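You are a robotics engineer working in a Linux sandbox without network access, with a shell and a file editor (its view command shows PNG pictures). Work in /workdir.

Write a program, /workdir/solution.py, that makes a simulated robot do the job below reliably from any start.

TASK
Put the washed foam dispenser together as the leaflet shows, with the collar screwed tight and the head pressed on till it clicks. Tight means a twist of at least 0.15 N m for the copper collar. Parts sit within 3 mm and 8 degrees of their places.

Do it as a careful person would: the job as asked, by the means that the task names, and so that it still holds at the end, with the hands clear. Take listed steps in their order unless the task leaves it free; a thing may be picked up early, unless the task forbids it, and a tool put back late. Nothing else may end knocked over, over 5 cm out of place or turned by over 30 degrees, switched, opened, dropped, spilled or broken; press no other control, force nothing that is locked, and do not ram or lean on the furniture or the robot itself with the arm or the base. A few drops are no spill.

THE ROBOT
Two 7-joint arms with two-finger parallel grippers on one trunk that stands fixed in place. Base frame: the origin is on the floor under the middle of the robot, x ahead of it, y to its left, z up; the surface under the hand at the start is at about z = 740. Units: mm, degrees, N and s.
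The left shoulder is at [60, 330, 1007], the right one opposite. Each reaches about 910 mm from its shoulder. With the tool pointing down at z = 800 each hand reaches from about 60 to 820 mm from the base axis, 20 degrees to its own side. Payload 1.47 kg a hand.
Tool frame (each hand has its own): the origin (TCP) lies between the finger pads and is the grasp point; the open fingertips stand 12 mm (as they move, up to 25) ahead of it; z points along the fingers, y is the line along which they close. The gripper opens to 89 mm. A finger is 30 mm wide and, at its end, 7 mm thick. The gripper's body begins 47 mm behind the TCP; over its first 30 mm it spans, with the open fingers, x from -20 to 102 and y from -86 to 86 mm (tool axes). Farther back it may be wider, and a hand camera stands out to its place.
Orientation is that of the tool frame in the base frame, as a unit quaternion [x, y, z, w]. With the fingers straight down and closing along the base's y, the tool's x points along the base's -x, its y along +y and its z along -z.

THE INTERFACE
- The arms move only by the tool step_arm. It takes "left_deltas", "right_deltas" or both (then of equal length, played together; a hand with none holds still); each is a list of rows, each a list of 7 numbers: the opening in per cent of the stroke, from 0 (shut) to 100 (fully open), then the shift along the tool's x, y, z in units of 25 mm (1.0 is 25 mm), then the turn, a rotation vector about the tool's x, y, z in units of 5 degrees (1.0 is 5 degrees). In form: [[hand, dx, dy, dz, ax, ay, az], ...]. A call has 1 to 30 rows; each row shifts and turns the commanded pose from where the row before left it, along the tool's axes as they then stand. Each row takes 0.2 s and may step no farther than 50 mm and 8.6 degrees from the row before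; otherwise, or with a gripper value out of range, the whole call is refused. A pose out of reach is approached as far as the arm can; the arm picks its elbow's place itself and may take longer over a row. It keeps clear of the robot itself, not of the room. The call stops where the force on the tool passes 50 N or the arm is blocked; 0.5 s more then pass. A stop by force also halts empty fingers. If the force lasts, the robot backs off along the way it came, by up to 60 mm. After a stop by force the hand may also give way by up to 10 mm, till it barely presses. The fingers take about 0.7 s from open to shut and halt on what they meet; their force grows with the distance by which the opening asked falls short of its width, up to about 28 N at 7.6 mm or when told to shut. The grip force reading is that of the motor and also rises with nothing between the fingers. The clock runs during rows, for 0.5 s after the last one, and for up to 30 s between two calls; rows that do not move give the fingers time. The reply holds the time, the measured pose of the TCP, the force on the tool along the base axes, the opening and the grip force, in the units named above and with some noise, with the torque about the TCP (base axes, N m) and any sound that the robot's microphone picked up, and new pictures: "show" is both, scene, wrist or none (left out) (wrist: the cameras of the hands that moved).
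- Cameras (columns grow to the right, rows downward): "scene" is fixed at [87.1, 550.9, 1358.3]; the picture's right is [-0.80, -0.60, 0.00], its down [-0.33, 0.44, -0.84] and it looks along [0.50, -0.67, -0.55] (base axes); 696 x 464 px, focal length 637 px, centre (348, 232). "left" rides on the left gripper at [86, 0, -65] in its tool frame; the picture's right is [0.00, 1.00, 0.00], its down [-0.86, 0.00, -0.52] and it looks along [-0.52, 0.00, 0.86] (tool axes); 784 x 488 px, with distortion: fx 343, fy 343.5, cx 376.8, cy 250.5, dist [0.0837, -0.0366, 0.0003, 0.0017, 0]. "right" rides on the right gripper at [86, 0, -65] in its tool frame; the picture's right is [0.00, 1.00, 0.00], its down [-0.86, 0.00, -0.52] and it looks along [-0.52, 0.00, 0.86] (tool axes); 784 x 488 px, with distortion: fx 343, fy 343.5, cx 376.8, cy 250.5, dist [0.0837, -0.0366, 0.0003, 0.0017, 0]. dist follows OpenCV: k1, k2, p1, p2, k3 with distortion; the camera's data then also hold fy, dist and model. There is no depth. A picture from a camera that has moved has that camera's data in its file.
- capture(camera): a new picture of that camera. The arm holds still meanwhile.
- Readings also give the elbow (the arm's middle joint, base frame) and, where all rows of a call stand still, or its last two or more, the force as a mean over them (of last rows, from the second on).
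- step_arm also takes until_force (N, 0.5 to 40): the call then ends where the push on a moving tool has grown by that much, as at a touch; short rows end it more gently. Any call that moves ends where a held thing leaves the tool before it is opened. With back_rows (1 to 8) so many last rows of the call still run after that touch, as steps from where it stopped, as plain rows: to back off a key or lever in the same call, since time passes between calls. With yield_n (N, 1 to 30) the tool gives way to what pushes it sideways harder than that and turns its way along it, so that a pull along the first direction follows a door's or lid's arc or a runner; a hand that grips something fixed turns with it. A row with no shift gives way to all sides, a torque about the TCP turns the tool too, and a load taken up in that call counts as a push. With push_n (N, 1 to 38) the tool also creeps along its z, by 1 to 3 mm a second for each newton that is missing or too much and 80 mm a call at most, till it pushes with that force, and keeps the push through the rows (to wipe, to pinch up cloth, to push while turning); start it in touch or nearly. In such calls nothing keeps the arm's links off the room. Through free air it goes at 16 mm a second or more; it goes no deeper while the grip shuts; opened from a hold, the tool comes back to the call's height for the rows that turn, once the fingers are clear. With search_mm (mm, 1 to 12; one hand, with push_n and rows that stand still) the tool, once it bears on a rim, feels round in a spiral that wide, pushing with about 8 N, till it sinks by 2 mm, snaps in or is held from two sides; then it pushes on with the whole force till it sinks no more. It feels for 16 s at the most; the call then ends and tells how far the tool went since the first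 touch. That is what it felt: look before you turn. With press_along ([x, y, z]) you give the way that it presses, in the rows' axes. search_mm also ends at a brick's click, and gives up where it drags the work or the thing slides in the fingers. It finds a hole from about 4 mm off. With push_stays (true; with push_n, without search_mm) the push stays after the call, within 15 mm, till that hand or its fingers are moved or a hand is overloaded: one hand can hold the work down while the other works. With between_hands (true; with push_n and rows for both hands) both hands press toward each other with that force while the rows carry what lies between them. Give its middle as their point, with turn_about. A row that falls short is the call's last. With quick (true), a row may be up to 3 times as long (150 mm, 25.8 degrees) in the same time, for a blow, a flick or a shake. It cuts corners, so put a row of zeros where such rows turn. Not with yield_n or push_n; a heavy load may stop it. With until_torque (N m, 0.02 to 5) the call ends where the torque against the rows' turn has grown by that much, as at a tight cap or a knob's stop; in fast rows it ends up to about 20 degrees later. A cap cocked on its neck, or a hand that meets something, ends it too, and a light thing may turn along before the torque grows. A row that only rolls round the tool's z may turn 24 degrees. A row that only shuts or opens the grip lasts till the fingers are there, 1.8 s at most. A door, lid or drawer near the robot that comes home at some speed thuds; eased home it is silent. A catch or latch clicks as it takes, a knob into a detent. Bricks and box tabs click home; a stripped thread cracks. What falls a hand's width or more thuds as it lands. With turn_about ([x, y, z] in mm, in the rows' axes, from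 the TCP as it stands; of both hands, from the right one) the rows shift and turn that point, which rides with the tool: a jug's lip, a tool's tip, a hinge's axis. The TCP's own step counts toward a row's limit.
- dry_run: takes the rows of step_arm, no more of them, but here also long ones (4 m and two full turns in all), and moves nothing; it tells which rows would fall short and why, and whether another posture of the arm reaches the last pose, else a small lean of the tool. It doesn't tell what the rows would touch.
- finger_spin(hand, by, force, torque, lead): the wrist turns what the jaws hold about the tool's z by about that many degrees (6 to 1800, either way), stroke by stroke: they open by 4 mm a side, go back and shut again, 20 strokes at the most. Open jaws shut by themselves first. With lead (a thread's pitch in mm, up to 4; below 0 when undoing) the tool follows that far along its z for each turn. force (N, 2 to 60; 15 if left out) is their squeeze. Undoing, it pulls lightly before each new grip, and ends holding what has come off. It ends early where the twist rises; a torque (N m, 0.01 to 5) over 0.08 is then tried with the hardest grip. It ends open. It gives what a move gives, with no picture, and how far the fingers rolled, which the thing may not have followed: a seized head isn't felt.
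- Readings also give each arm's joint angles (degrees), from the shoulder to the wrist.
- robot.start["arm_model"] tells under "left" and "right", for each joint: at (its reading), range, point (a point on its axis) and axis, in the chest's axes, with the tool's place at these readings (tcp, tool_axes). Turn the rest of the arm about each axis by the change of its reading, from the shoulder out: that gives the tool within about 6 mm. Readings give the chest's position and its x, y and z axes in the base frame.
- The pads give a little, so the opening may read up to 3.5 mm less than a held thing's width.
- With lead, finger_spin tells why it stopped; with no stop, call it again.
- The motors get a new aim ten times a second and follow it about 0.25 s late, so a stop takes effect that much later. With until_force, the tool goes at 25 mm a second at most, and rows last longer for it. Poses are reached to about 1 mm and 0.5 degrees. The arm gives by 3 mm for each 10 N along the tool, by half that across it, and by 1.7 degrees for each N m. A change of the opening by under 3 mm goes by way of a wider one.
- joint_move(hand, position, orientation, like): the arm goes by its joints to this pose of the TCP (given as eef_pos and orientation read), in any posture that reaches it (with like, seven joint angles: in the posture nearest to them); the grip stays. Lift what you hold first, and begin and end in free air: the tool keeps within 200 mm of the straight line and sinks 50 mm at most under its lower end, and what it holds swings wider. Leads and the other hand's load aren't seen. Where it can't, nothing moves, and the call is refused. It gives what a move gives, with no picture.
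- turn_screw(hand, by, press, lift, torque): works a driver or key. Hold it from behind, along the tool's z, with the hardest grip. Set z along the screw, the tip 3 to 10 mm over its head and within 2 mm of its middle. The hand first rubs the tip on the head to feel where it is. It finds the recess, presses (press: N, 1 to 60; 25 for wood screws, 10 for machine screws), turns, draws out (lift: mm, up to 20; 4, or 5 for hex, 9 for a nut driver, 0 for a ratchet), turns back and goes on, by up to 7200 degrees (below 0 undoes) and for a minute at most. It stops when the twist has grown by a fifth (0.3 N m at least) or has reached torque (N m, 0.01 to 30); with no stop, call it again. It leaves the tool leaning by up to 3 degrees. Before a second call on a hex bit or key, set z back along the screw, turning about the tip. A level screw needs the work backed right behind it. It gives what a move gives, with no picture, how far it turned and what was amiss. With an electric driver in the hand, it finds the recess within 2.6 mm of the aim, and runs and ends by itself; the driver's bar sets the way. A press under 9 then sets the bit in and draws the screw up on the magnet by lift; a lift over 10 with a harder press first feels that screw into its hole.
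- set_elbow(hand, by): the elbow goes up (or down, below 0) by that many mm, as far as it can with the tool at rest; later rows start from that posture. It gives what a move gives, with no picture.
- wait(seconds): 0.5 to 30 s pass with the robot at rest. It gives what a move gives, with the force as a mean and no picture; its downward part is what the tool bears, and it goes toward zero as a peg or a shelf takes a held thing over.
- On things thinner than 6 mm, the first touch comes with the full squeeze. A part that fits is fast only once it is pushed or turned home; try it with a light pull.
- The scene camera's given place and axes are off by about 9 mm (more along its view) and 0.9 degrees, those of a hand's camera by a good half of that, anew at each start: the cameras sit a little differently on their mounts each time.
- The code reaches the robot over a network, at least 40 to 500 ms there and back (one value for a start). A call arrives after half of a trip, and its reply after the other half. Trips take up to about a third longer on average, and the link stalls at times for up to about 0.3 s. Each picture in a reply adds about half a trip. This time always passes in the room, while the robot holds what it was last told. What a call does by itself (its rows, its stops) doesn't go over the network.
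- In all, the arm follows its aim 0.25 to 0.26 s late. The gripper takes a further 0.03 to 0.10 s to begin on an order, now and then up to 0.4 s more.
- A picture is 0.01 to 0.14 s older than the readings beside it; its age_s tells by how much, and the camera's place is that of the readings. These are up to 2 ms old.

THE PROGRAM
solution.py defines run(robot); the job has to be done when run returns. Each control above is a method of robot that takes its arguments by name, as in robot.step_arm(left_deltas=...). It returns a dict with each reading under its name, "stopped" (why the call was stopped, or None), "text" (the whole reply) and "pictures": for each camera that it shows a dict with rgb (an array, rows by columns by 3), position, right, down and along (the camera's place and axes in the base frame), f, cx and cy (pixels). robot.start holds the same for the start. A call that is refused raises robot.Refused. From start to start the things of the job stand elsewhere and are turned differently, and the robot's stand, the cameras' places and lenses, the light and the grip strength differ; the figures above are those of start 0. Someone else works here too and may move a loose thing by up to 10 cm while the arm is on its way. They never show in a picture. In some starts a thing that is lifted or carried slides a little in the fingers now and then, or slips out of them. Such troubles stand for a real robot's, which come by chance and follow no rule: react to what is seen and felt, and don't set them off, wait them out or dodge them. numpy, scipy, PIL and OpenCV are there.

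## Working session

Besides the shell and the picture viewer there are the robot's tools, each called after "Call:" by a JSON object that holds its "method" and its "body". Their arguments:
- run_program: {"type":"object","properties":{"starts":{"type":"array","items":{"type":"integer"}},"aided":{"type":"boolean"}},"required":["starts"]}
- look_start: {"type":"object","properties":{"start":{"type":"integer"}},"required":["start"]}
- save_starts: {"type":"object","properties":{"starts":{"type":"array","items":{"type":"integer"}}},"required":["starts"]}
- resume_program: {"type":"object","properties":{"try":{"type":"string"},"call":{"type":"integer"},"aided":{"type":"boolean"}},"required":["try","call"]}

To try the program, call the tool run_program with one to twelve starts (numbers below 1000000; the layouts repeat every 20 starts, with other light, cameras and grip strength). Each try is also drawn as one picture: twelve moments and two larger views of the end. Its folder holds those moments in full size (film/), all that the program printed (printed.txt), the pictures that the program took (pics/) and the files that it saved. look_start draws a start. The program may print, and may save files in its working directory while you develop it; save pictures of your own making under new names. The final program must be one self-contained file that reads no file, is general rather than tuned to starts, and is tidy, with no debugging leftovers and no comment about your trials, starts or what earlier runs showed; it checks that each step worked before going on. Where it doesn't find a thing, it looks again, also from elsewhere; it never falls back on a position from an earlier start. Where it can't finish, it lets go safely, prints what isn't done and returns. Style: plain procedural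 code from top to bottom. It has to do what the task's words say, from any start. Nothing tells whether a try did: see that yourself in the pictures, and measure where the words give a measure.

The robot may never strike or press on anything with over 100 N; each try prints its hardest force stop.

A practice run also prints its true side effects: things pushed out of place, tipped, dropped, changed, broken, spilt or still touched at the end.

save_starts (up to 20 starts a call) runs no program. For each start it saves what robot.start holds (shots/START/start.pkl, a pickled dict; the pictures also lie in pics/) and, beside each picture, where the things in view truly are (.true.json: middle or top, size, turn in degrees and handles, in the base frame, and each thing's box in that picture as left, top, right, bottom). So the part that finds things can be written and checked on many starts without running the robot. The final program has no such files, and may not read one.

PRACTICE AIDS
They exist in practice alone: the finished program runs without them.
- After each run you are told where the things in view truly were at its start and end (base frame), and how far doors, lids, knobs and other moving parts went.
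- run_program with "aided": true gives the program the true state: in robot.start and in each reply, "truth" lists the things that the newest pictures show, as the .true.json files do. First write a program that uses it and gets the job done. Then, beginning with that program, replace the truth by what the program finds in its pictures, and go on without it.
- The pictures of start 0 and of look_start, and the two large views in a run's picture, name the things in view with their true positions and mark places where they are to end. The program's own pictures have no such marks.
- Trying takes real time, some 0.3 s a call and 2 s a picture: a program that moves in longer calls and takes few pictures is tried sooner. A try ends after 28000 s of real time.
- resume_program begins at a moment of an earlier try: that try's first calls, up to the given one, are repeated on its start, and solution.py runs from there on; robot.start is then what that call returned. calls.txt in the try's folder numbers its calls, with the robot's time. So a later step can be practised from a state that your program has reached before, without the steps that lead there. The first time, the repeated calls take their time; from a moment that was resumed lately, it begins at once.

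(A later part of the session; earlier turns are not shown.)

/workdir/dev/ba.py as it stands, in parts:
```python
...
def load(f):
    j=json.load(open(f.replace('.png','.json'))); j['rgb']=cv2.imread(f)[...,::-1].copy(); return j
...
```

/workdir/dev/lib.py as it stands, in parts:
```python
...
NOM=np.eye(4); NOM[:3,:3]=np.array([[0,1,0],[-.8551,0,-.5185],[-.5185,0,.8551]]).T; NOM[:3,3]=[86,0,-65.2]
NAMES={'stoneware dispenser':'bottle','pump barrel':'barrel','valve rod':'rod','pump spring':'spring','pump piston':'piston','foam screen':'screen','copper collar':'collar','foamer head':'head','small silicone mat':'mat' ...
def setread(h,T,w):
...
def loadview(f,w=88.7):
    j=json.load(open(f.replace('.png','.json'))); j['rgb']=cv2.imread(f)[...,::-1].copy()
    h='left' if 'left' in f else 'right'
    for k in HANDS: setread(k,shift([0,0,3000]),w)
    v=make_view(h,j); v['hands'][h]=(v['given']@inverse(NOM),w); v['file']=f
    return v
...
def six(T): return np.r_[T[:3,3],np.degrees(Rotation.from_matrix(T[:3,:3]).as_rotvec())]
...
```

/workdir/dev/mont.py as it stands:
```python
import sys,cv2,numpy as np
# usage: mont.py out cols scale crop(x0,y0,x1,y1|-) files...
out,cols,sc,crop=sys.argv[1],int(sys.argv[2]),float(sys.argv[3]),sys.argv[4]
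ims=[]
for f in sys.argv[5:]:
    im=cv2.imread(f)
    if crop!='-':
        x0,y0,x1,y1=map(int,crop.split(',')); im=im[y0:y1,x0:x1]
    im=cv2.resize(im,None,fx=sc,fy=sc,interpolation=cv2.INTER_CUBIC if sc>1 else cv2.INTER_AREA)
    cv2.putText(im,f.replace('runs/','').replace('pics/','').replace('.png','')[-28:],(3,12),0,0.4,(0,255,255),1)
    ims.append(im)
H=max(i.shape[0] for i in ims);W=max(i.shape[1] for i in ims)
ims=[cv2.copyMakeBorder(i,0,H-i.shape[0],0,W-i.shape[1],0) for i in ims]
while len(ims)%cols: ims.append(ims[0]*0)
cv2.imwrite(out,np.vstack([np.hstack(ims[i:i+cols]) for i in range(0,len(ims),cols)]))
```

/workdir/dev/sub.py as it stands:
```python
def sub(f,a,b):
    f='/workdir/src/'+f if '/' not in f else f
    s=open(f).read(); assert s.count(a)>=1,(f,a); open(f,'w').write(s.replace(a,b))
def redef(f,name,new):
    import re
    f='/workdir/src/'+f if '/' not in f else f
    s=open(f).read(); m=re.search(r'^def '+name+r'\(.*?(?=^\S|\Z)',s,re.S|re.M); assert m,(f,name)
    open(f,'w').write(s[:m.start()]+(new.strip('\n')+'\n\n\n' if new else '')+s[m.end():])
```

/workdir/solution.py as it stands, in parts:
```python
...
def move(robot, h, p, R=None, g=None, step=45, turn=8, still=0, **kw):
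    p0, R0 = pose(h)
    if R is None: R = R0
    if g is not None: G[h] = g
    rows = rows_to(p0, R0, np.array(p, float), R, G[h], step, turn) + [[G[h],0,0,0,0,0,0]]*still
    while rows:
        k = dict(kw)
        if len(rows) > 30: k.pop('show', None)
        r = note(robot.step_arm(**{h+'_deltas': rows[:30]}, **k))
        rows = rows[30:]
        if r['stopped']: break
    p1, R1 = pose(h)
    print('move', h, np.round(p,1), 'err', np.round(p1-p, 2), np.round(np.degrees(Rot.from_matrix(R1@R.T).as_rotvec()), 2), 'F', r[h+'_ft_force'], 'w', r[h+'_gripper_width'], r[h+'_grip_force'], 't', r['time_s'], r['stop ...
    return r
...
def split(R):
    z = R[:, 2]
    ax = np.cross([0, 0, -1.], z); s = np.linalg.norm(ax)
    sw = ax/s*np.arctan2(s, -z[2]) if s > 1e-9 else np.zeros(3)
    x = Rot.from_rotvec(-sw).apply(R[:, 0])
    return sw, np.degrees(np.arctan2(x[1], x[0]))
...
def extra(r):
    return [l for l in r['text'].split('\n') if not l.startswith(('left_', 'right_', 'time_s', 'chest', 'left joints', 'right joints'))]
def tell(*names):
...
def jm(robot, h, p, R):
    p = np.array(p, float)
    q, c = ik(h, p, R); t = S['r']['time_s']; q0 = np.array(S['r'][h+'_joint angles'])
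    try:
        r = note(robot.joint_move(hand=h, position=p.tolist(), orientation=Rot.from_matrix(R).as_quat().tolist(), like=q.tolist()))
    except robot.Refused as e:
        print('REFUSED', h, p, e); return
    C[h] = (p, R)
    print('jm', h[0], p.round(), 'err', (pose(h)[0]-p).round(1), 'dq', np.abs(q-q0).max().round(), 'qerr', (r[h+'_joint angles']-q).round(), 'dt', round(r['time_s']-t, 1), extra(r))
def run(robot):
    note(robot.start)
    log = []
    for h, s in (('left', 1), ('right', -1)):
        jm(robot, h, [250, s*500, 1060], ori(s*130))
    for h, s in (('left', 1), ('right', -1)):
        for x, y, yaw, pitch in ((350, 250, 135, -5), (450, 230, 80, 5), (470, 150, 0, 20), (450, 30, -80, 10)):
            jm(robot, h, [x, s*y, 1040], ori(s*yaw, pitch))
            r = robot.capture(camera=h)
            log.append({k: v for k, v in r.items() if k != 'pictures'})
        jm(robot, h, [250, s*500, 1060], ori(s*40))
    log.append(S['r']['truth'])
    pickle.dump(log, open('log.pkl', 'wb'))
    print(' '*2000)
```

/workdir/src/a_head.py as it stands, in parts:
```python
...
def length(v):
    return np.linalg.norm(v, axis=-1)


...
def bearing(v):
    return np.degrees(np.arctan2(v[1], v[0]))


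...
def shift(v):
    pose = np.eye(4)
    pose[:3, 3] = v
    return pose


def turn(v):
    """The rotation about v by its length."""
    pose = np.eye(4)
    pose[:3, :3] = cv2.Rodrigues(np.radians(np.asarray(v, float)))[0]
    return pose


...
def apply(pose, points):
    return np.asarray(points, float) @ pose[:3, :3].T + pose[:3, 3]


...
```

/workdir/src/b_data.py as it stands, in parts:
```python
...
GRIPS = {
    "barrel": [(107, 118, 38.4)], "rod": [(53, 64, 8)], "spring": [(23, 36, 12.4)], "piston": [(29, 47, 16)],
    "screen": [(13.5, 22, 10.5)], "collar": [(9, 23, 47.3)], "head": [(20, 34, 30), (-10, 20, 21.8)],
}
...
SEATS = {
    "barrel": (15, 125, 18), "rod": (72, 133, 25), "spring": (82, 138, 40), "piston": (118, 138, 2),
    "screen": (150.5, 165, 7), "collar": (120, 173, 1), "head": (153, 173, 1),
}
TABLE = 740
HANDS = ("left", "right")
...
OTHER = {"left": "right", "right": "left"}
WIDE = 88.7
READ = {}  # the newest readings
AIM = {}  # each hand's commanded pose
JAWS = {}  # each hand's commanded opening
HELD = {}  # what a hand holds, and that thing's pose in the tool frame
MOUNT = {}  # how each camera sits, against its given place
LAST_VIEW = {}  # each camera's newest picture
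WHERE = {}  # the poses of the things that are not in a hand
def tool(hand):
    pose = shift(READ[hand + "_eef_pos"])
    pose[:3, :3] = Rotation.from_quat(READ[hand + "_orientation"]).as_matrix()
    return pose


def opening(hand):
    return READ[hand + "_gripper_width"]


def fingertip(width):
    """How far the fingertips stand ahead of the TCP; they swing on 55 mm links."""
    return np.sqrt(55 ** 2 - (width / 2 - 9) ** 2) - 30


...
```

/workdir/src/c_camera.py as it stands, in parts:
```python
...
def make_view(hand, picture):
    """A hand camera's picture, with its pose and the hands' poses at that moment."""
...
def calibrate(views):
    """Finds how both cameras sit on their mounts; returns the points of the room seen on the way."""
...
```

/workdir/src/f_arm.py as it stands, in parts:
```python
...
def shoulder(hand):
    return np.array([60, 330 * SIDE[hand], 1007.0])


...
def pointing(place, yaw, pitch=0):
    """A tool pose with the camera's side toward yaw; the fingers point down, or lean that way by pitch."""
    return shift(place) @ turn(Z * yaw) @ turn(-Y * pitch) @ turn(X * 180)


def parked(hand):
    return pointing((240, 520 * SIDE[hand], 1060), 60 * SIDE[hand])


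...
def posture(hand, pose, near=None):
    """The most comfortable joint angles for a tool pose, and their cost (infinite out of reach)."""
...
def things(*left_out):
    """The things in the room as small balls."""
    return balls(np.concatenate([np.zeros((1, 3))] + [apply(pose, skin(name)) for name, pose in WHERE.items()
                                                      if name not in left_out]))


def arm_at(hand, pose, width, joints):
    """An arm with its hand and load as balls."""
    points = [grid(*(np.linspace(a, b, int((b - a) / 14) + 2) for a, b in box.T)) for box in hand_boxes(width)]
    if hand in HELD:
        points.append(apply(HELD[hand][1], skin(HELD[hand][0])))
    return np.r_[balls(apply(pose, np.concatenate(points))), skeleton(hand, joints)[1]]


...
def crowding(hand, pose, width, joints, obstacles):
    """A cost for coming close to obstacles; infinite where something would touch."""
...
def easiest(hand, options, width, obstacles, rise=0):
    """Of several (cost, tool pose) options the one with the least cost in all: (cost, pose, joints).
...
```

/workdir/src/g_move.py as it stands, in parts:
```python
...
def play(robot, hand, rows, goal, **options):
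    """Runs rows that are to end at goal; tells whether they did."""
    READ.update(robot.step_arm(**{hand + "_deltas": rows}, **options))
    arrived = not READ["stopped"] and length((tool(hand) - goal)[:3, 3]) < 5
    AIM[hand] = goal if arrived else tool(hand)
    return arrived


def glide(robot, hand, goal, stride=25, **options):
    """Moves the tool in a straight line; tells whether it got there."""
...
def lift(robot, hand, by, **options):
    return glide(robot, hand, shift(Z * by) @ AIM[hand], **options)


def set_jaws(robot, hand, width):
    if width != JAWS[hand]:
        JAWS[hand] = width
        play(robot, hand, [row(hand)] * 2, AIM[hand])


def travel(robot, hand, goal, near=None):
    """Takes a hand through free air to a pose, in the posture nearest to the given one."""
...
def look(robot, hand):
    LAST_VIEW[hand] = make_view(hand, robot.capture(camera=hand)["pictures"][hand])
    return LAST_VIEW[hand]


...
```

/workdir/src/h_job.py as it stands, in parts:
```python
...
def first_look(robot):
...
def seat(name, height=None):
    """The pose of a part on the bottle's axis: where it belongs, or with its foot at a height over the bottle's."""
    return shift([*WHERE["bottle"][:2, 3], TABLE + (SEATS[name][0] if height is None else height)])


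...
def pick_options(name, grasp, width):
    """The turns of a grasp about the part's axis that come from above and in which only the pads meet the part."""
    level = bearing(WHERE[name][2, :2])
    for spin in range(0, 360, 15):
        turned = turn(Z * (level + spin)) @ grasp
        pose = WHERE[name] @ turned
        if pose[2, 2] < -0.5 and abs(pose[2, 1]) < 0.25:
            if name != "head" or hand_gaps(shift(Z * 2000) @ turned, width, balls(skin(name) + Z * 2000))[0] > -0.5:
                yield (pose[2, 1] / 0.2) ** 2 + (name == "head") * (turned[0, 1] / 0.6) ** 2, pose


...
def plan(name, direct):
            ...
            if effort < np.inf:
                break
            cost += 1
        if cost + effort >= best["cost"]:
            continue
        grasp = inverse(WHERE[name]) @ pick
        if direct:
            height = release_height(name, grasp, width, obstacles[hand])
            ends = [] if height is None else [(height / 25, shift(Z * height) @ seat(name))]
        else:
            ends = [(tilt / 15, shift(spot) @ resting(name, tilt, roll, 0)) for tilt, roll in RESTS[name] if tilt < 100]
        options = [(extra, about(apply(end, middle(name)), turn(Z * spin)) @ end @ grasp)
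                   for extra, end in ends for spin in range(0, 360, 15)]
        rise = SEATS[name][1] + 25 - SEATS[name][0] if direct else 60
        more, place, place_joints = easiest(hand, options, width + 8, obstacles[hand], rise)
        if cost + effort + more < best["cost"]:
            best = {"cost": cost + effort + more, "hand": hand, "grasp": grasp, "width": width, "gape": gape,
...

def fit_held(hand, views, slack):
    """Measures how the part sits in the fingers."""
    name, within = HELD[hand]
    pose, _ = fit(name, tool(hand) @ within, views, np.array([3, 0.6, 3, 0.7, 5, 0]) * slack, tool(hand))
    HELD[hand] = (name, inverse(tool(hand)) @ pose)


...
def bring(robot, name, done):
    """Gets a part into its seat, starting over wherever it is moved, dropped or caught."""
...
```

```bash
cd /workdir && python3 - <<'E'
exec(open('/workdir/dev/sub.py').read())
sub('h_job.py','[(height / 25, shift(Z * height) @ seat(name))]','[(height / 25, shift(Z * (height + 5)) @ seat(name))]')
sub('h_job.py','yield (pose[2, 1] / 0.2) ** 2 + (name == "head") * (turned[0, 1] / 0.6) ** 2, pose','yield 3 * (1 + pose[2, 2]) + (pose[2, 1] / 0.2) ** 2 + (name == "head") * (turned[0, 1] / 0.6) ** 2, pose')
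sub('b_data.py','"head": (153, 173, 1)','"head": (158, 173, 1)')
E
cat > src/i_run.py <<'E'
# ------------------------------------------------------------------ screwing and pressing

PITCH = 3
COLLAR_HOME = 111  # the height of the collar's foot over the bottle's, screwed down
COLLAR_GAPE = 58


def collar_grip(height, yaw):
    low, _, width = GRIPS["collar"][0]
    return pointing(seat("collar", height + low + fingertip(width))[:3, 3], yaw)


def plan_screwing():
    """Which hand holds the bottle and how, and between which yaws the other one can turn the collar."""
    best = {"cost": np.inf}
    for hand in HANDS:
        centre = WHERE["bottle"][:3, 3]
        ahead, runs, swept = bearing(centre - shoulder(hand)), [[]], []
        joints, effort = posture(hand, collar_grip(COLLAR_HOME, ahead))
        if effort > 6:
            continue
        for yaw in ahead + np.arange(120, -121, -15):
            if crowding(hand, collar_grip(COLLAR_HOME, yaw), COLLAR_GAPE, joints, things("bottle", *SEATS)) < 1:
                runs[-1].append(yaw)
                swept.append(arm_at(hand, collar_grip(COLLAR_HOME, yaw), COLLAR_GAPE, joints))
            else:
                runs.append([])
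        yaws = max(runs, key=len)
        if len(yaws) < 5:
            continue
        options = [(0, pointing(centre * (1, 1, 0) + Z * (TABLE + height), yaw, pitch) @ shift(-Z * back))
                   for yaw in range(0, 360, 15) for pitch in (-46, -52, -58) for height in (62, 70, 78) for back in (0, 9)]
        cost, hold, hold_joints = easiest(OTHER[hand], options, 80, np.concatenate([things()] + swept))
        if cost + effort < best["cost"]:
            best = {"cost": cost + effort, "hand": hand, "yaws": (yaws[0], yaws[-1]), "hold": hold, "joints": hold_joints}
    if best["cost"] == np.inf:
        raise RuntimeError("there is no room to hold the bottle and turn the collar")
    return best


def twist(robot, hand, angle, stride, sink=0, **options):
    """Rolls the tool clockwise by an angle while it sinks; tells whether it got all the way."""
    count = int(np.ceil(abs(angle) / stride))
    rows = [row(hand, shift(Z * sink / count) @ turn(Z * angle / count))] * count
    return play(robot, hand, rows, AIM[hand] @ shift(Z * sink) @ turn(Z * angle), **options)


def torque(robot, hand):
    """The twist that the hand feels about the vertical, as a mean of a few readings."""
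    return np.mean([robot.wait(seconds=0.5)[hand + "_torque"][2] for _ in range(3)])


def screw_collar(robot, done):
    way = plan_screwing()
    hand, holder, (first, last) = way["hand"], OTHER[way["hand"]], way["yaws"]
    travel(robot, hand, parked(hand))
    set_jaws(robot, holder, WIDE)
    travel(robot, holder, way["hold"] @ shift(-Z * 70), way["joints"])
    glide(robot, holder, way["hold"], until_force=5)
    set_jaws(robot, holder, 0)
    height = SEATS["collar"][0]
    set_jaws(robot, hand, COLLAR_GAPE)
    travel(robot, hand, collar_grip(height + 75, first))
    glide(robot, hand, collar_grip(height, first), until_force=5)
    idle = torque(robot, hand)
    for stroke in range(int(1900 / (first - last))):
        set_jaws(robot, hand, 0)
        sink = PITCH * (first - last) / 360
        if not twist(robot, hand, first - last, 12, sink, until_torque=0.1):
            for _ in range(6):
                felt = torque(robot, hand) - idle
                print("felt", felt)
                if felt > 0.25:
                    break
                twist(robot, hand, 20, 1, until_torque=0.08)
            break
        height = max(height - sink, COLLAR_HOME)
        set_jaws(robot, hand, COLLAR_GAPE)
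        twist(robot, hand, last - first, 23)
    set_jaws(robot, hand, COLLAR_GAPE)
    lift(robot, hand, 80)
    WHERE["collar"] = seat("collar", COLLAR_HOME)
    set_jaws(robot, holder, WIDE)
    glide(robot, holder, way["hold"] @ shift(-Z * 70))
    look(robot, hand), look(robot, holder)


def press_head(robot):
    hand = min(HANDS, key=lambda h: length((tool(h) - WHERE["head"])[:3, 3]))
    set_jaws(robot, hand, 0)
    top = apply(WHERE["head"], [0, 0, 34 + fingertip(0)])
    cost, pose, joints = easiest(hand, [(0, pointing(top + Z * 15, yaw, pitch)) for yaw in range(0, 360, 15) for pitch in (0, 20, 35)], 0, things())
    travel(robot, hand, pose, joints)
    for _ in range(6):
        lift(robot, hand, -30, stride=2, until_force=5 + 5 * _)
        if "click" in READ["text"]:
            break
    lift(robot, hand, 60)
    set_jaws(robot, hand, WIDE)
    look(robot, hand), look(robot, OTHER[hand])


def run(robot):
    READ.update(robot.start)
    for hand in HANDS:
        AIM[hand], JAWS[hand], MOUNT[hand] = tool(hand), WIDE, np.eye(4)
        LAST_VIEW[hand] = make_view(hand, robot.start["pictures"][hand])
    first_look(robot)
    done = []
    for name in SEATS:
        bring(robot, name, done)
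        done.append(name)
        if name == "collar":
            screw_collar(robot, done)
    press_head(robot)
    for hand in HANDS:
        travel(robot, hand, parked(hand))
E
cat > dev/debug.py <<'E'


# ================= dev only
import time, pickle, traceback, sys
np.set_printoptions(suppress=True, precision=1, linewidth=200)
_N = {'stoneware dispenser':'bottle','pump barrel':'barrel','valve rod':'rod','pump spring':'spring','pump piston':'piston','foam screen':'screen','copper collar':'collar','foamer head':'head','small silicone mat':'mat','foam dispenser leaflet':'leaflet'}
_T, _LOG, _C = {}, [], [0]
class _Spy:
    def __init__(s, robot): s.r = robot; s.start = robot.start; s.Refused = robot.Refused
    def __getattr__(s, k):
        def call(**kw):
            r = getattr(s.r, k)(**kw); _C[0] += 1
            h = kw.get('hand') or kw.get('camera') or ('left' if 'left_deltas' in kw else 'right')
            ch = ''
            for t in r.get('truth') or []:
                n = _N.get(t['name'], t['name']); v = (*[int(c) for c in t['centre']], t['tilt'], int(t['yaw']) if n in ('collar', 'bottle', 'head') or t['tilt'] > 45 else '')
                if _T.get(n) != v: ch += ' %s%s' % (n, str(v).replace(' ', '').replace(",''", ''))
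                _T[n] = v
            f = sys._getframe(1); st = []
            while f and len(st) < 3: st.append(f.f_code.co_name); f = f.f_back
            if k == 'capture':
                _LOG.append((_C[0], h, dict(READ={a: b for a, b in READ.items() if a not in ('pictures', 'truth')}, WHERE=dict(WHERE), HELD=dict(HELD), MOUNT=dict(MOUNT), AIM=dict(AIM), JAWS=dict(JAWS), T=dict(_T), pos=r['pictures'][h]['position'])))
                print('  #%d pic %s' % (_C[0], h[0]), ch)
            else:
                ex = [l[:150] for l in r['text'].split('\n') if l and not l.startswith(('left_', 'right_', 'time_s', 'chest', 'left joints', 'right joints'))]
                print('  #%d t%.0f %s %s' % (_C[0], r['time_s'], '<'.join(x for x in st if x not in ('play', 'g')), h[0]), np.array(r[h+'_eef_pos']), 'F', np.array(r[h+'_ft_force']), 'T', r['left_torque'][2], r['right_torque'][2], 'w', r[h+'_gripper_width'], *ex, '|' + ch if ch else '', flush=True)
            return r
        return call
def _fmt(v):
    if isinstance(v, np.ndarray) and v.shape == (4, 4): return '<%s z%s>' % (v[:3, 3], (v[:3, 2]*57.3))
    if isinstance(v, dict): return '' if 'rgb' in v else '{' + ' '.join('%s:%s' % (a, _fmt(b)) for a, b in v.items() if 'joints' not in a) + '}'
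    if isinstance(v, (tuple, list)): return '(' + ' '.join(_fmt(x) for x in v).strip() + ')'
    if isinstance(v, (float, np.floating)): return '%.2f' % v
    return '' if isinstance(v, _Spy) else str(v)
def _wrap(name, after=None):
    f = globals()[name]
    def g(*a, **k):
        r = f(*a, **k); print(name.upper(), _fmt([x for x in a if not isinstance(x, (dict, list))]), '->', _fmt(r), after(*a) if after else '', flush=True); return r
    globals()[name] = g
for _n in ('find', 'plan', 'slid', 'pick_up', 'insert', 'plan_screwing', 'seated'): _wrap(_n)
_wrap('fit_held', lambda h, *a: _fmt(HELD[h][1]) + ' at ' + _fmt(tool(h) @ HELD[h][1]))
_run = run
def run(robot):
    try: _run(_Spy(robot))
    except Exception: print(traceback.format_exc()[-900:])
    pickle.dump(_LOG, open('log.pkl', 'wb'))
    print(' ' * 2500); print('END', READ['time_s'], 'cpu', round(time.process_time()))
E
cat > dev/build.sh <<'E'
#!/bin/sh
# build.sh [final]
cd /workdir; cat src/*.py > solution.py; [ "$1" = final ] || cat dev/debug.py >> solution.py
python3 -c "exec(open('/workdir/solution.py').read())" && wc -l solution.py
E
chmod +x dev/build.sh; dev/build.sh
```

```text
1326 solution.py
```

Call:
{"method": "run_program", "body": {"starts": [22,4,27,21], "aided": true}}

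```text
start 22: the program ran to its end; ended at 225 s after 122 calls; force stops 0; side effects: fo piston is still touched; picture: runs/012_start22/film.png
truly, at the start (base frame, mm): stoneware dispenser middle [466.0, 134.0, 802.0], turned -154.0 degrees; pump barrel middle [442.0, -41.0, 764.0], turned 90.0 degrees; valve rod middle [363.0, 34.0, 778.0], turned -91.0 degrees; pump spring middle [402.0, -1.0, 763.0], turned -172.0 degrees; pump piston middle [348.0, 203.0, 763.0], turned 23.0 degrees; foam screen middle [501.0, -77.0, 751.0], turned -106.0 degrees; copper collar middle [301.0, 108.0, 756.0], turned -101.0 degrees; foamer head middle [272.0, -15.0, 757.0], turned -69.0 degrees; foam dispenser leaflet middle [668.0, 72.0, 873.0], turned -104.0 degrees; small silicone mat middle [397.0, -72.0, 753.0], turned -91.0 degrees
truly, at the end (base frame, mm): stoneware dispenser middle [466.0, 133.0, 802.0], turned -154.0 degrees; pump barrel middle [466.0, 133.0, 814.0], turned -29.0 degrees; valve rod middle [466.0, 133.0, 845.0], turned 146.0 degrees; pump spring middle [466.0, 133.0, 840.0], turned 103.0 degrees; pump piston middle [466.0, 133.0, 923.0], turned -97.0 degrees; copper collar middle [301.0, 108.0, 756.0], turned -101.0 degrees; foamer head middle [272.0, -15.0, 757.0], turned -69.0 degrees; foam dispenser leaflet middle [668.0, 72.0, 873.0], turned -104.0 degrees; small silicone mat middle [397.0, -72.0, 753.0], turned -91.0 degrees
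                                                                                                                                                                                                                                                                                                                                                                                                                                                                                                                                                                                                                                                                                                                                                                                                                                                                                                                                                                                                                                                                                                                                                                                                                                                                                                                                                                                                                                                                                                                                                                                                                                                                                                                                                                                                                                                                                                                                                                                                                                                                                                                                                                                                                                                                                                                                                                                                                                                                                                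                                                                                  
END 224.3 cpu 34

start 4: the program ran to its end; ended at 181 s after 81 calls; force stops 0; side effects: fo rod is still touched; picture: runs/012_start4/film.png
truly, at the start (base frame, mm): stoneware dispenser middle [576.0, 154.0, 802.0], turned 80.0 degrees; pump barrel middle [545.0, -87.0, 764.0], turned 91.0 degrees; valve rod middle [464.0, -14.0, 778.0], turned -89.0 degrees; pump spring middle [635.0, -63.0, 758.0], turned -45.0 degrees; pump piston middle [379.0, -121.0, 763.0], turned 157.0 degrees; foam screen middle [388.0, 15.0, 751.0], turned 105.0 degrees; copper collar middle [361.0, -214.0, 756.0], turned -15.0 degrees; foamer head middle [456.0, -304.0, 757.0], turned 41.0 degrees; small silicone mat middle [501.0, -119.0, 753.0], turned -89.0 degrees
truly, at the end (base frame, mm): stoneware dispenser middle [576.0, 154.0, 802.0], turned 80.0 degrees; pump barrel middle [576.0, 154.0, 814.0], turned 18.0 degrees; valve rod middle [579.0, 151.0, 927.0], turned 151.0 degrees; pump piston middle [379.0, -121.0, 763.0], turned 157.0 degrees; foam screen middle [388.0, 15.0, 751.0], turned 105.0 degrees; copper collar middle [361.0, -214.0, 756.0], turned -15.0 degrees; foamer head middle [456.0, -304.0, 757.0], turned 41.0 degrees; foam dispenser leaflet middle [757.0, 89.0, 873.0], turned -90.0 degrees; small silicone mat middle [501.0, -119.0, 753.0], turned -89.0 degrees
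                                                                                                                                                                                                                                                                                                                                                                                                                                                                                                                                                                                                                                                                                                                                                                                                                                                                                                                                                                                                                                                                                                                                                                                                                                                                                                                                                                                                                                                                                                                                                                                                                                                                                                                                                                                                                                                                                                                                                                                                                                                                                                                                                                                                                                                                                                                                                                                                                                                                                                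                                                                                  
END 179.9 cpu 30

start 27: the program ran to its end; ended at 60 s after 25 calls; force stops 0; side effects: fo barrel is still touched; picture: runs/012_start27/film.png
truly, at the start (base frame, mm): stoneware dispenser middle [518.0, 192.0, 802.0], turned -44.0 degrees; pump barrel middle [548.0, 8.0, 764.0], turned 91.0 degrees; valve rod middle [467.0, 81.0, 778.0], turned -89.0 degrees; pump spring middle [464.0, 267.0, 758.0], turned 163.0 degrees; pump piston middle [624.0, 136.0, 763.0], turned -165.0 degrees; foam screen middle [610.0, -86.0, 751.0], turned 9.0 degrees; copper collar middle [519.0, -166.0, 760.0], turned 159.0 degrees; foamer head middle [390.0, 208.0, 757.0], turned 57.0 degrees; small silicone mat middle [503.0, -24.0, 753.0], turned -89.0 degrees; foam dispenser leaflet middle [761.0, 82.0, 873.0], turned -87.0 degrees
truly, at the end (base frame, mm): stoneware dispenser middle [518.0, 192.0, 802.0], turned -44.0 degrees; pump barrel middle [548.0, 7.0, 824.0], turned 172.0 degrees; valve rod middle [467.0, 81.0, 778.0], turned -89.0 degrees; pump spring middle [464.0, 267.0, 758.0], turned 163.0 degrees; pump piston middle [624.0, 136.0, 763.0], turned -165.0 degrees; foam screen middle [610.0, -86.0, 751.0], turned 9.0 degrees; copper collar middle [519.0, -166.0, 760.0], turned 159.0 degrees; foamer head middle [390.0, 208.0, 757.0], turned 57.0 degrees; small silicone mat middle [503.0, -24.0, 753.0], turned -89.0 degrees; foam dispenser leaflet middle [761.0, 82.0, 873.0], turned -87.0 degrees
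                                                                                                                                                                                                                                                                                                                                                                                                                                                                                                                                                                                                                                                                                                                                                                                                                                                                                                                                                                                                                                                                                                                                                                                                                                                                                                                                                                                                                                                                                                                                                                                                                                                                                                                                                                                                                                                                                                                                                                                                                                                                                                                                                                                                                                                                                                                                                                                                                                                                                                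                                                                                   
END 59.2 cpu 18

start 21: the program ran to its end; ended at 70 s after 28 calls; force stops 0; side effects: fo barrel is still touched; picture: runs/012_start21/film.png
truly, at the start (base frame, mm): stoneware dispenser middle [442.0, 207.0, 802.0], turned 70.0 degrees; pump barrel middle [473.0, 13.0, 764.0], turned 90.0 degrees; valve rod middle [393.0, 87.0, 778.0], turned -90.0 degrees; pump spring middle [503.0, 274.0, 758.0], turned -11.0 degrees; pump piston middle [577.0, 0.0, 763.0], turned 29.0 degrees; foam screen middle [353.0, -67.0, 756.0], turned 23.0 degrees; copper collar middle [588.0, -103.0, 756.0], turned 31.0 degrees; foamer head middle [395.0, -209.0, 757.0], turned -34.0 degrees; small silicone mat middle [428.0, -18.0, 753.0], turned -90.0 degrees; foam dispenser leaflet middle [704.0, 265.0, 873.0], turned -102.0 degrees
truly, at the end (base frame, mm): stoneware dispenser middle [442.0, 207.0, 802.0], turned 70.0 degrees; pump barrel middle [443.0, 205.0, 945.0], turned 136.0 degrees; valve rod middle [393.0, 87.0, 778.0], turned -90.0 degrees; pump spring middle [503.0, 274.0, 758.0], turned -11.0 degrees; pump piston middle [577.0, 0.0, 763.0], turned 29.0 degrees; foam screen middle [353.0, -67.0, 756.0], turned 23.0 degrees; copper collar middle [588.0, -103.0, 756.0], turned 31.0 degrees; foamer head middle [395.0, -209.0, 757.0], turned -34.0 degrees; foam dispenser leaflet middle [704.0, 265.0, 873.0], turned -102.0 degrees; small silicone mat middle [428.0, -18.0, 753.0], turned -90.0 degrees
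                                                                                                                                                                                                                                                                                                                                                                                                                                                                                                                                                                                                                                                                                                                                                                                                                                                                                                                                                                                                                                                                                                                                                                                                                                                                                                                                                                                                                                                                                                                                                                                                                                                                                                                                                                                                                                                                                                                                                                                                                                                                                                                                                                                                                                                                                                                                                                                                                                                                                                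                                                                                   
END 69.2 cpu 19
```

```bash
cd /workdir; for s in 27 21 4; do grep -v '^ *$' runs/012_start$s/printed.txt | tail -9 | cut -c1-260; done; grep -v '^ *$' runs/012_start22/printed.txt | grep -v 'pic [lr] *$' | cut -c1-220 | sed -n '11,75p;$!{h;d}' ; grep -v '^ *$' runs/012_start22/printed.txt | tail -5
```

```text
  File "solution.py", line 1291, in call
    r = getattr(s.r, k)(**kw); _C[0] += 1
           ~~~~~~~~~~~~^^
Refused: it found no way there; nothing moved
END 59.2 cpu 18
    travel(robot, hand, pose, joints)
    ~~~~~~^^^^^^^^^^^^^^^^^^^^^^^^^^^
  File "solution.py", line 814, in travel
    for pose, like in route(hand, goal, joints):
                      ~~~~~^^^^^^^^^^^^^^^^^^^^
  File "solution.py", line 767, in route
    raise RuntimeError(f"the {hand} arm has no clear way")
RuntimeError: the right arm has no clear way
END 69.2 cpu 19
    travel(robot, hand, pose, joints)
    ~~~~~~^^^^^^^^^^^^^^^^^^^^^^^^^^^
  File "solution.py", line 814, in travel
    for pose, like in route(hand, goal, joints):
                      ~~~~~^^^^^^^^^^^^^^^^^^^^
  File "solution.py", line 767, in route
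    raise RuntimeError(f"the {hand} arm has no clear way")
RuntimeError: the right arm has no clear way
END 179.9 cpu 30
FIND (mat) -> (<[396.7 -71.9 740. ] z[ 0.   0.  57.3]> 0.72) 
FIND (bottle) -> (<[466.  133.1 741.9] z[ 0.   0.  57.3]> 0.56) 
FIND (barrel) -> (<[442.6  17.4 765.1] z[ -0.8 -57.3   0.3]> 0.71) 
FIND (rod) -> (<[362.8  33.3 746.4] z[ 0.1 -0.  57.3]> 0.66) 
FIND (piston) -> (<[347.9 202.8 741.1] z[-0.2  0.  57.3]> 0.59) 
FIND (screen) -> (<[501.1 -77.8 741. ] z[-0.4  0.6 57.3]> 0.49) 
FIND (collar) -> (<[301.3 107.6 741.3] z[ 0.7  0.2 57.3]> 0.54) 
FIND (head) -> (<[ 179.3 -369.6  776.3] z[ -2.4  -7.7 -56.7]> 0.23) 
FIND (spring) -> (<[402.7  -0.7 746.2] z[-0.1 -0.5 57.3]> 0.65) 
  #19 t49 travel<survey<search r [ 239.4 -520.4 1060.4] F [0.1 0.  0.5] T 0.0 0.01 w 88.9 
  #20 t51 travel<survey<search l [ 384.9  159.8 1040.4] F [ 0.2 -0.1  0. ] T -0.02 0.03 w 89.0 
  #22 t54 travel<survey<search l [ 405.2  280.1 1040.2] F [ 1.2 -0.1  0. ] T -0.01 -0.04 w 89.0 
  #24 t57 travel<survey<search l [ 384.6  359.8 1040.3] F [-0.2  0.2  0.4] T 0.0 0.03 w 89.0 
  #26 t59 travel<survey<search l [ 284.4  380.2 1040. ] F [-0.2  0.3 -0.1] T 0.01 0.04 w 89.0 
  #28 t63 travel<survey<search l [ 239.7  520.1 1059.6] F [-0.1 -0.8 -1. ] T -0.02 -0.01 w 89.0 
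  #29 t65 travel<survey<search r [ 385.1 -159.8 1039.6] F [0.4 0.7 0. ] T 0.0 0.02 w 88.9 
  #31 t68 travel<survey<search r [ 405.  -280.1 1039.7] F [-0.7  0.2  0.3] T 0.02 0.05 w 88.9 
  #33 t71 travel<survey<search r [ 384.7 -360.2 1039.6] F [ 0.   0.4 -0.6] T 0.0 -0.01 w 88.9 
  #35 t73 travel<survey<search r [ 284.9 -379.6 1039.7] F [ 0.  -0.6  0. ] T 0.02 -0.01 w 88.9 
FIND (head) -> (<[275.7 -25.6 740.4] z[-0.1 -0.9 57.3]> 0.64) 
PLAN (barrel True) -> {cost:2.65 hand:right grasp:<[-17.   0. 124.] z[ 40.5  -0.  -40.5]> width:38.40 gape:56.40 end:<[466.  133.1 767. ] z[-0.   0.  57.3]>} 
  #37 t82 travel<pick_up r [ 440.7 -106.6  836.4] F [ 1.2 -0.5  0.4] T 0.0 -0.01 w 88.9 
SLID (barrel) -> (<[442.7  17.5 764. ] z[ -0.8 -57.3   0.3]> 0.81) 
  #39 t84 set_jaws<pick_up r [ 440.7 -106.6  836.3] F [ 0.1 -0.2  0.3] T 0.04 0.01 w 56.7 
  #40 t87 glide<pick_up r [ 441.  -107.1  781.7] F [-0.3  0.3 -0.1] T -0.03 0.01 w 56.7 
  #41 t88 set_jaws<pick_up r [ 440.9 -107.1  781.9] F [ 0.2 -0.6 -0.2] T -0.01 -0.02 w 38.2 | barrel(442,-41,765,90,141)
  #42 t90 glide<lift r [ 440.9 -107.4  841.4] F [-0.4  0.3 -0.7] T 0.02 -0.01 w 38.2 | barrel(442,-41,824,90,145)
PICK_UP (barrel) -> True 
  #43 t95 travel<insert r [ 451.1  141.9 1081.4] F [ 0.6 -0.4 -0.1] T -0.01 -0.01 w 38.2 | barrel(466,134,1015,0)
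  #44 t96 travel<insert r [ 451.5  141.3 1010.7] F [ 0.1 -0.1  0. ] T -0.01 0.0 w 38.2 | barrel(466,133,945,1)
  #45 pic r  barrel(466,133,944,1)
  #46 t99 travel<look_at<insert l [491.8 255.9 932.6] F [-1.  -1.   0.4] T 0.04 0.0 w 89.0 | barrel(466,133,945,1)
SLID (bottle) -> (<[465.8 131.8 740.7] z[ 0.   0.  57.3]> 0.45) 
FIT_HELD (right 1.30) -> None <[ 76.5  -0.1 101.1] z[-40.9   0.1 -40.2]> at <[466. 133. 885.] z[ 0.5 -0.3 57.3]>
SLID (bottle 1) -> (<[465.9 131.7 740.7] z[ 0.   0.  57.3]> 0.45) 
  #48 t101 glide<insert r [449.7 141.2 995.5] F [0.5 0.3 1. ] T 0.02 -0.01 w 38.2 | barrel(465,132,930,0)
  #49 pic r  barrel(465,132,929,0)
FIT_HELD (right 0.60) -> None <[ 76.9  -0.1 101.7] z[-40.8   0.  -40.3]> at <[466.  131.9 869.4] z[-0.2  0.  57.3]>
SLID (bottle 1) -> (<[465.5 131.8 740.7] z[ 0.   0.  57.3]> 0.41) 
  #51 t103 glide<insert r [449.3 140.7 994.8] F [-0.6 -0.2  0.1] T 0.01 0.01 w 38.2 
  #52 t110 glide<insert r [450.  140.5 885.1] F [0.  0.3 0.8] T -0.03 0.02 w 38.2 | bottle(466,133,803,1,-154) barrel(466,132,819,0)
INSERT (barrel) -> True 
  #53 t111 set_jaws<let_go r [450.  140.7 885.1] F [-0.9  0.1  0.3] T 0.0 0.01 w 48.4 | bottle(466,133,802,0,-154) barrel(466,133,814,0)
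  #54 t113 glide<lift r [450.4 140.4 930.4] F [-0.5 -0.6  0.1] T 0.01 -0.02 w 48.4 
  #55 t114 set_jaws<let_go r [450.2 140.5 930.4] F [ 0.5 -0.9  0. ] T -0.03 0.01 w 55.5 
barrel seat [ 0.3  1.9 -0.1] 0.5 0.45 299
SEATED (barrel) -> True 
PLAN (rod True) -> {cost:0.36 hand:right grasp:<[-0.   0.  77.8] z[  0.    0.  -57.3]> width:8 gape:26 end:<[465.5 131.8 826. ] z[-0.  -0.  57.3]>} 
  #58 t118 travel<pick_up l [ 240.1  519.5 1059.6] F [-0.2 -1.  -0.1] T 0.0 0.03 w 89.0 
  #59 t120 travel<pick_up r [ 450.1  140.5 1000.7] F [-0.8  0.3  0. ] T 0.0 0.01 w 55.5 
  #60 t122 travel<pick_up r [362.9  33.3 877.6] F [-0.2  0.1 -0.3] T 0.0 -0.04 w 55.5 
SLID (rod) -> (<[363.2  31.3 745.3] z[ 0.  -0.  57.3]> 0.66) 
  #62 t123 set_jaws<pick_up r [362.8  33.3 877.6] F [-0.1 -0.5 -0.3] T -0.02 0.02 w 25.9 
  #63 t126 glide<pick_up r [362.4  31.  823.3] F [-0.7  0.   0. ] T 0.01 0.01 w 25.9 
  #64 t128 set_jaws<pick_up r [362.5  31.  823.5] F [-0.5 -0.3  0.2] T -0.04 -0.01 w 8.1 | rod(362,34,778,1)
  #65 t130 glide<lift r [362.4  31.  883.1] F [-0.6  0.8  1.3] T -0.01 0.0 w 8.1 | rod(362,33,837,1)
PICK_UP (rod) -> True 
  #66 t131 travel<insert r [362.2  30.8 953.4] F [-0.6  0.5 -0.4] T -0.03 0.02 w 8.1 | rod(362,33,908,1)
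  #67 t135 travel<insert r [465.2 132.3 972.9] F [ 0.1  0.  -0.1] T -0.03 0.02 w 8.1 | rod(467,131,927,0)
  #68 pic r  rod(468,131,927,0)
  #69 t138 travel<look_at<insert l [439.8 220.6 923.7] F [-0.1 -0.1  0.8] T 0.01 0.03 w 89.0 | rod(467,130,927,1)
SLID (bottle) -> (<[466.4 133.3 740.7] z[ 0.   0.  57.3]> 0.43) 
FIT_HELD (right 1.30) -> None <[ 2.5 -0.2 78.4] z[  0.3  -0.5 -57.3]> at <[467.8 130.9 894.6] z[ 0.6  0.4 57.3]>
SLID (barrel 1) -> (<[466.4 133.  755. ] z[ 0.   0.  57.3]> 0.16) 
  #71 t140 glide<insert r [463.2 133.8 957.6] F [0.1 0.  2. ] T 0.02 -0.01 w 8.1 | rod(465,133,912,0)
                      ~~~~~^^^^^^^^^^^^^^^^^^^^
  File "solution.py", line 767, in route
    raise RuntimeError(f"the {hand} arm has no clear way")
RuntimeError: the left arm has no clear way
END 224.3 cpu 34
```

```bash
cd /workdir && cat >> dev/lib.py <<'E'

def loadlog(d):
    """views of a try with the program's state at each; restore(v) puts that state back"""
    L=pickle.load(open(d+'/log.pkl','rb')); fs=[f for f in sorted(glob.glob(d+'/pics/*.png')) if 'scene' not in f]; V=[]
    for f in fs:
        v=loadview(f); n=int(os.path.basename(f).split('_')[0]); v['n']=n
        V.append(v)
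    rest=[v for v in V if v['n']>0]
    for v,(c,h,s) in zip(rest,L):
        v['state']=s; v['call']=c; restore(v); v['hands']={k:(tool(k),opening(k)) for k in HANDS}
    for v in V: v.setdefault('call',0)
    return V,L
def restore(v):
    s=v.get('state',v)
    for k in ('READ','WHERE','HELD','MOUNT','AIM','JAWS'): globals()[k].clear(); globals()[k].update(s[k])
    if 'hand' in v: LAST_VIEW[v['hand']]=v
E
cat > dev/t.py <<'E'
exec(open('/workdir/dev/lib.py').read())
for d in ('runs/012_start22','runs/012_start4'):
    V,L=loadlog(d); restore(V[-1]); print(d,len(V),'used',*[six(MOUNT[h]) for h in HANDS])
    for name,S in (('first10',V[:10]),('2-10',V[2:10]),('18',V[:18]),('10-18',V[10:18]),('all',V[:34])):
        P=calibrate(S); print(name,len(P),*[six(MOUNT[h]) for h in HANDS])
E
python3 dev/t.py; grep -v '^ *$' runs/012_start22/printed.txt | grep -v 'pic [lr] *$' | cut -c1-200 | sed -n '76,135p'; python3 dev/mont.py v/a.png 4 0.6 - $(ls runs/012_start22/pics/*.png | sed -n '4,11p;20,31p')
```

```text
runs/012_start22 43 used [-6.79 -2.82  3.7  -0.21  0.17 -0.48] [ 0.23  7.12  7.91 -0.06 -0.17  0.09]
first10 882 [-6.81 -2.24  2.76 -0.22  0.17 -0.48] [ 0.35  7.73  6.94 -0.06 -0.19  0.08]
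2-10 484 [-6.82 -2.01  3.33 -0.19  0.17 -0.5 ] [ 0.93  7.28  7.48 -0.07 -0.26  0.01]
18 1794 [-6.91 -2.25  2.78 -0.21  0.18 -0.53] [ 0.57  7.44  6.76 -0.09 -0.21  0.09]
10-18 185 [-6.66 -1.37  9.89 -0.13  0.19 -0.83] [ 2.9   7.5  10.55  0.02 -0.5   0.19]
all 4188 [-7.25 -2.61  3.26 -0.22  0.22 -0.56] [ 0.87  7.75  7.09 -0.06 -0.27  0.09]
runs/012_start4 30 used [ 4.45 -1.93 -0.16 -0.02 -0.25  0.3 ] [ 2.53  5.56 -5.58 -0.11  0.21 -0.1 ]
first10 850 [ 4.49 -1.41 -1.   -0.02 -0.25  0.3 ] [ 2.54  6.09 -6.43 -0.11  0.21 -0.1 ]
2-10 546 [ 4.3  -1.19 -1.84 -0.03 -0.23  0.26] [ 2.86  5.74 -7.5  -0.16  0.19 -0.14]
18 2448 [ 4.5  -1.62 -0.48 -0.01 -0.25  0.27] [ 2.66  5.29 -5.91 -0.15  0.2  -0.09]
10-18 449 [ 4.78 -1.31 -0.51 -0.02 -0.27  0.21] [ 2.55  5.44 -6.25 -0.12  0.22 -0.18]
all 6197 [ 4.51 -1.88 -0.6  -0.06 -0.25  0.29] [ 2.45  5.65 -6.24 -0.13  0.22 -0.09]
  #72 pic r  rod(465,132,910,0)
  #73 pic l  rod(466,132,911,0)
FIT_HELD (right 0.60) -> None <[ 2.9  1.1 80.1] z[  0.5  -0.8 -57.3]> at <[466.1 132.3 877.5] z[ 0.3  0.2 57.3]>
SLID (barrel 1) -> (<[466.2 133.1 755. ] z[ 0.   0.  57.3]> 0.16) 
  #74 t142 glide<insert r [463.2 134.8 957.2] F [ 0.   0.  -0.1] T 0.03 0.03 w 8.1 | rod(466,134,912,1)
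  #75 t146 glide<insert r [463.7 135.4 917.2] F [-0.5  0.5 -0.3] T 0.02 0.01 w 8.1 stopped in row 16 (right hand): the force on the tool changed by as much as was asked; the commanded pose now lies on
  #76 t147 glide<lift r [463.3 134.9 921.1] F [ 0.6 -0.4  1.5] T -0.03 0.01 w 8.1 | rod(466,134,876,1)
  #77 pic r  rod(466,135,876,1)
FIT_HELD (right 0.60) -> None <[ 2.3  0.3 78.8] z[  0.6  -0.7 -57.3]> at <[466.4 134.7 842.4] z[ 0.1 -0.2 57.3]>
SLID (barrel 1) -> (<[467.1 133.1 755. ] z[ 0.   0.  57.3]> 0.20) 
  #79 t149 glide<insert r [463.8 132.8 920.9] F [0.3 0.  0.2] T -0.01 0.04 w 8.1 | rod(466,132,875,1)
  #80 t151 glide<insert r [463.8 133.3 899.6] F [-0.1 -0.1 -0.1] T 0.0 0.0 w 8.1 | rod(466,132,854,1)
INSERT (rod) -> True 
  #81 t153 set_jaws<let_go r [463.9 133.4 899.9] F [ 0.1  0.  -0.2] T -0.02 0.0 w 18.0 | rod(466,133,845,0)
  #82 t154 glide<lift r [463.8 133.  944.3] F [-0.3 -0.4 -0.1] T -0.01 0.03 w 18.0 
  #83 t156 set_jaws<let_go r [463.8 133.  944.1] F [-0.5  0.2  0.1] T -0.01 0.01 w 54.9 
rod seat [-0.  -0.1  0.8] 0.5 0.85 30
SEATED (rod) -> True 
PLAN (spring True) -> {cost:1.20 hand:left grasp:<[-0.   0.  47.9] z[ -0.   -0.  -57.3]> width:12.40 gape:30.40 end:<[466.4 133.3 857. ] z[-0.   0.  57.3]>} 
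  #86 t164 travel<pick_up r [ 239.6 -520.4 1059.4] F [1.  0.  0.3] T -0.02 0.0 w 54.9 
  #87 t166 travel<pick_up l [439.9 220.9 995.2] F [-0.8  0.1  0. ] T -0.01 0.02 w 89.0 
  #88 t168 travel<pick_up l [403.   -1.4 917.7] F [-0.7 -0.1  0. ] T 0.01 0.0 w 89.0 
  #89 t169 travel<pick_up l [402.6  -0.3 847.4] F [-0.5 -0.6 -1. ] T 0.02 0.02 w 89.0 
SLID (spring) -> (<[402.5  -1.2 745. ] z[-0.  -0.  57.3]> 0.59) 
  #91 t171 set_jaws<pick_up l [402.5  -0.4 848.1] F [0.2 0.6 0. ] T 0.0 0.01 w 30.7 
  #92 t174 glide<pick_up l [402.1  -1.4 793. ] F [ 0.2  0.1 -0.6] T 0.02 -0.02 w 30.7 
  #93 t176 set_jaws<pick_up l [402.1  -1.4 792.8] F [-0.2  0.6 -0.2] T 0.02 0.03 w 12.4 | spring(402,-1,763,1)
  #94 t178 glide<lift l [402.1  -1.7 854. ] F [-0.6 -0.3 -0.8] T 0.0 0.01 w 12.4 | spring(402,-2,824,1)
PICK_UP (spring) -> True 
  #95 t179 travel<insert l [402.   -1.5 924. ] F [-0.2  0.1 -0.2] T -0.01 -0.03 w 12.4 | spring(402,-1,894,1)
  #96 t182 travel<insert l [466.2 133.6 947.8] F [ 0.4  0.4 -0.5] T 0.0 0.02 w 11.8 | spring(466,134,919,1)
  #98 t185 travel<look_at<insert r [ 213.1 -491.9 1201.8] F [ 0.3  0.9 -0.2] T 0.03 0.02 w 54.9 | spring(466,133,919,1)
  #99 t189 travel<look_at<insert r [ 315.8   58.6 1104.1] F [-0.1  0.7 -0.7] T 0.01 0.02 w 54.9 
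  #100 t191 travel<look_at<insert r [337.4  92.6 949.2] F [-0.2  0.  -0.4] T -0.02 -0.01 w 54.9 | spring(466,134,919,1)
  #101 t193 set_jaws<look_at r [337.5  92.3 949.4] F [-0.3  0.5  0.1] T -0.03 -0.03 w 89.0 | spring(466,133,919,1)
SLID (bottle) -> (<[466.2 133.6 740.7] z[ 0.   0.  57.3]> 0.49) 
FIT_HELD (left 1.30) -> None <[-1.4 -0.2 46.4] z[  4.5   0.3 -57.1]> at <[466.5 134.8 901.3] z[-1.3 -4.5 57.1]>
SLID (barrel 1) -> (<[466.4 132.5 755. ] z[ 0.   0.  57.3]> 0.11) 
  #103 t194 glide<insert l [466.9 134.8 929.1] F [ 0.9  0.4 -0.4] T 0.02 0.01 w 11.8 | spring(466,133,900,4)
  #105 pic r  spring(467,133,901,4)
FIT_HELD (left 0.60) -> None <[-1.1 -0.2 47.2] z[  2.4   0.4 -57.2]> at <[466.3 132.3 882. ] z[ 0.3  2.1 57.3]>
SLID (barrel 1) -> (<[466.4 132.5 755. ] z[ 0.   0.  57.3]> 0.12) 
  #106 t196 glide<insert l [467.5 133.4 929.7] F [-0.5 -0.1 -0.5] T 0.02 -0.01 w 11.8 | spring(467,132,901,2)
  #107 t199 glide<insert l [466.5 133.4 899.9] F [-0.1 -0.2 -0.5] T 0.0 0.02 w 11.8 | rod(466,133,845,1) spring(466,132,871,2)
INSERT (spring) -> True 
  #108 t200 set_jaws<let_go l [466.6 133.4 900. ] F [-0.1 -0.8 -0.3] T 0.03 0.02 w 22.4 | rod(466,133,845,0) spring(466,133,840,0)
  #109 t202 glide<lift l [466.4 133.6 945.6] F [ 0.1  0.1 -0.1] T 0.0 0.04 w 22.4 
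  #110 t204 set_jaws<let_go l [466.3 133.6 945.3] F [-1.3  1.1 -0.5] T 0.0 0.02 w 55.2 
spring seat [0. 0. 0.] 0.0 0.0 1
SEATED (spring) -> True 
PLAN (piston True) -> {cost:0.00 hand:right grasp:<[ 0.  0. 54.] z[  0.    0.  -57.3]> width:16 gape:34 end:<[466.2 133.6 863. ] z[-0.   0.  57.3]>} 
  #113 t208 travel<pick_up l [ 239.3  520.4 1060. ] F [-0.3  0.8 -0.4] T -0.01 -0.02 w 55.2 
  #114 t211 travel<pick_up r [347.6 202.2 849.2] F [-0.4 -0.1 -0.5] T 0.0 -0.01 w 89.0 
SLID (piston) -> (<[348.3 203.8 740. ] z[-0.   0.  57.3]> 0.61) 
  #116 t213 set_jaws<pick_up r [347.6 202.5 849.3] F [-0.6 -0.4 -0.1] T -0.02 0.02 w 33.2 
  #117 t216 glide<pick_up r [348.3 203.3 794.2] F [-0.2 -0.5 -0.3] T -0.01 0.01 w 33.2 
  #118 t218 set_jaws<pick_up r [348.4 203.4 794.3] F [-0.5  0.2  0.2] T 0.01 0.0 w 15.9 | piston(348,203,764,0)
  #119 t220 glide<lift r [347.8 203.7 853.6] F [ 0.5 -0.6 -1. ] T -0.03 0.0 w 15.9 | piston(348,204,823,0)
PICK_UP (piston) -> True 
  #120 t223 travel<insert r [ 466.2  133.4 1024.7] F [ 0.2 -0.8 -0.8] T 0.0 0.02 w 15.9 | piston(466,134,994,0)
```

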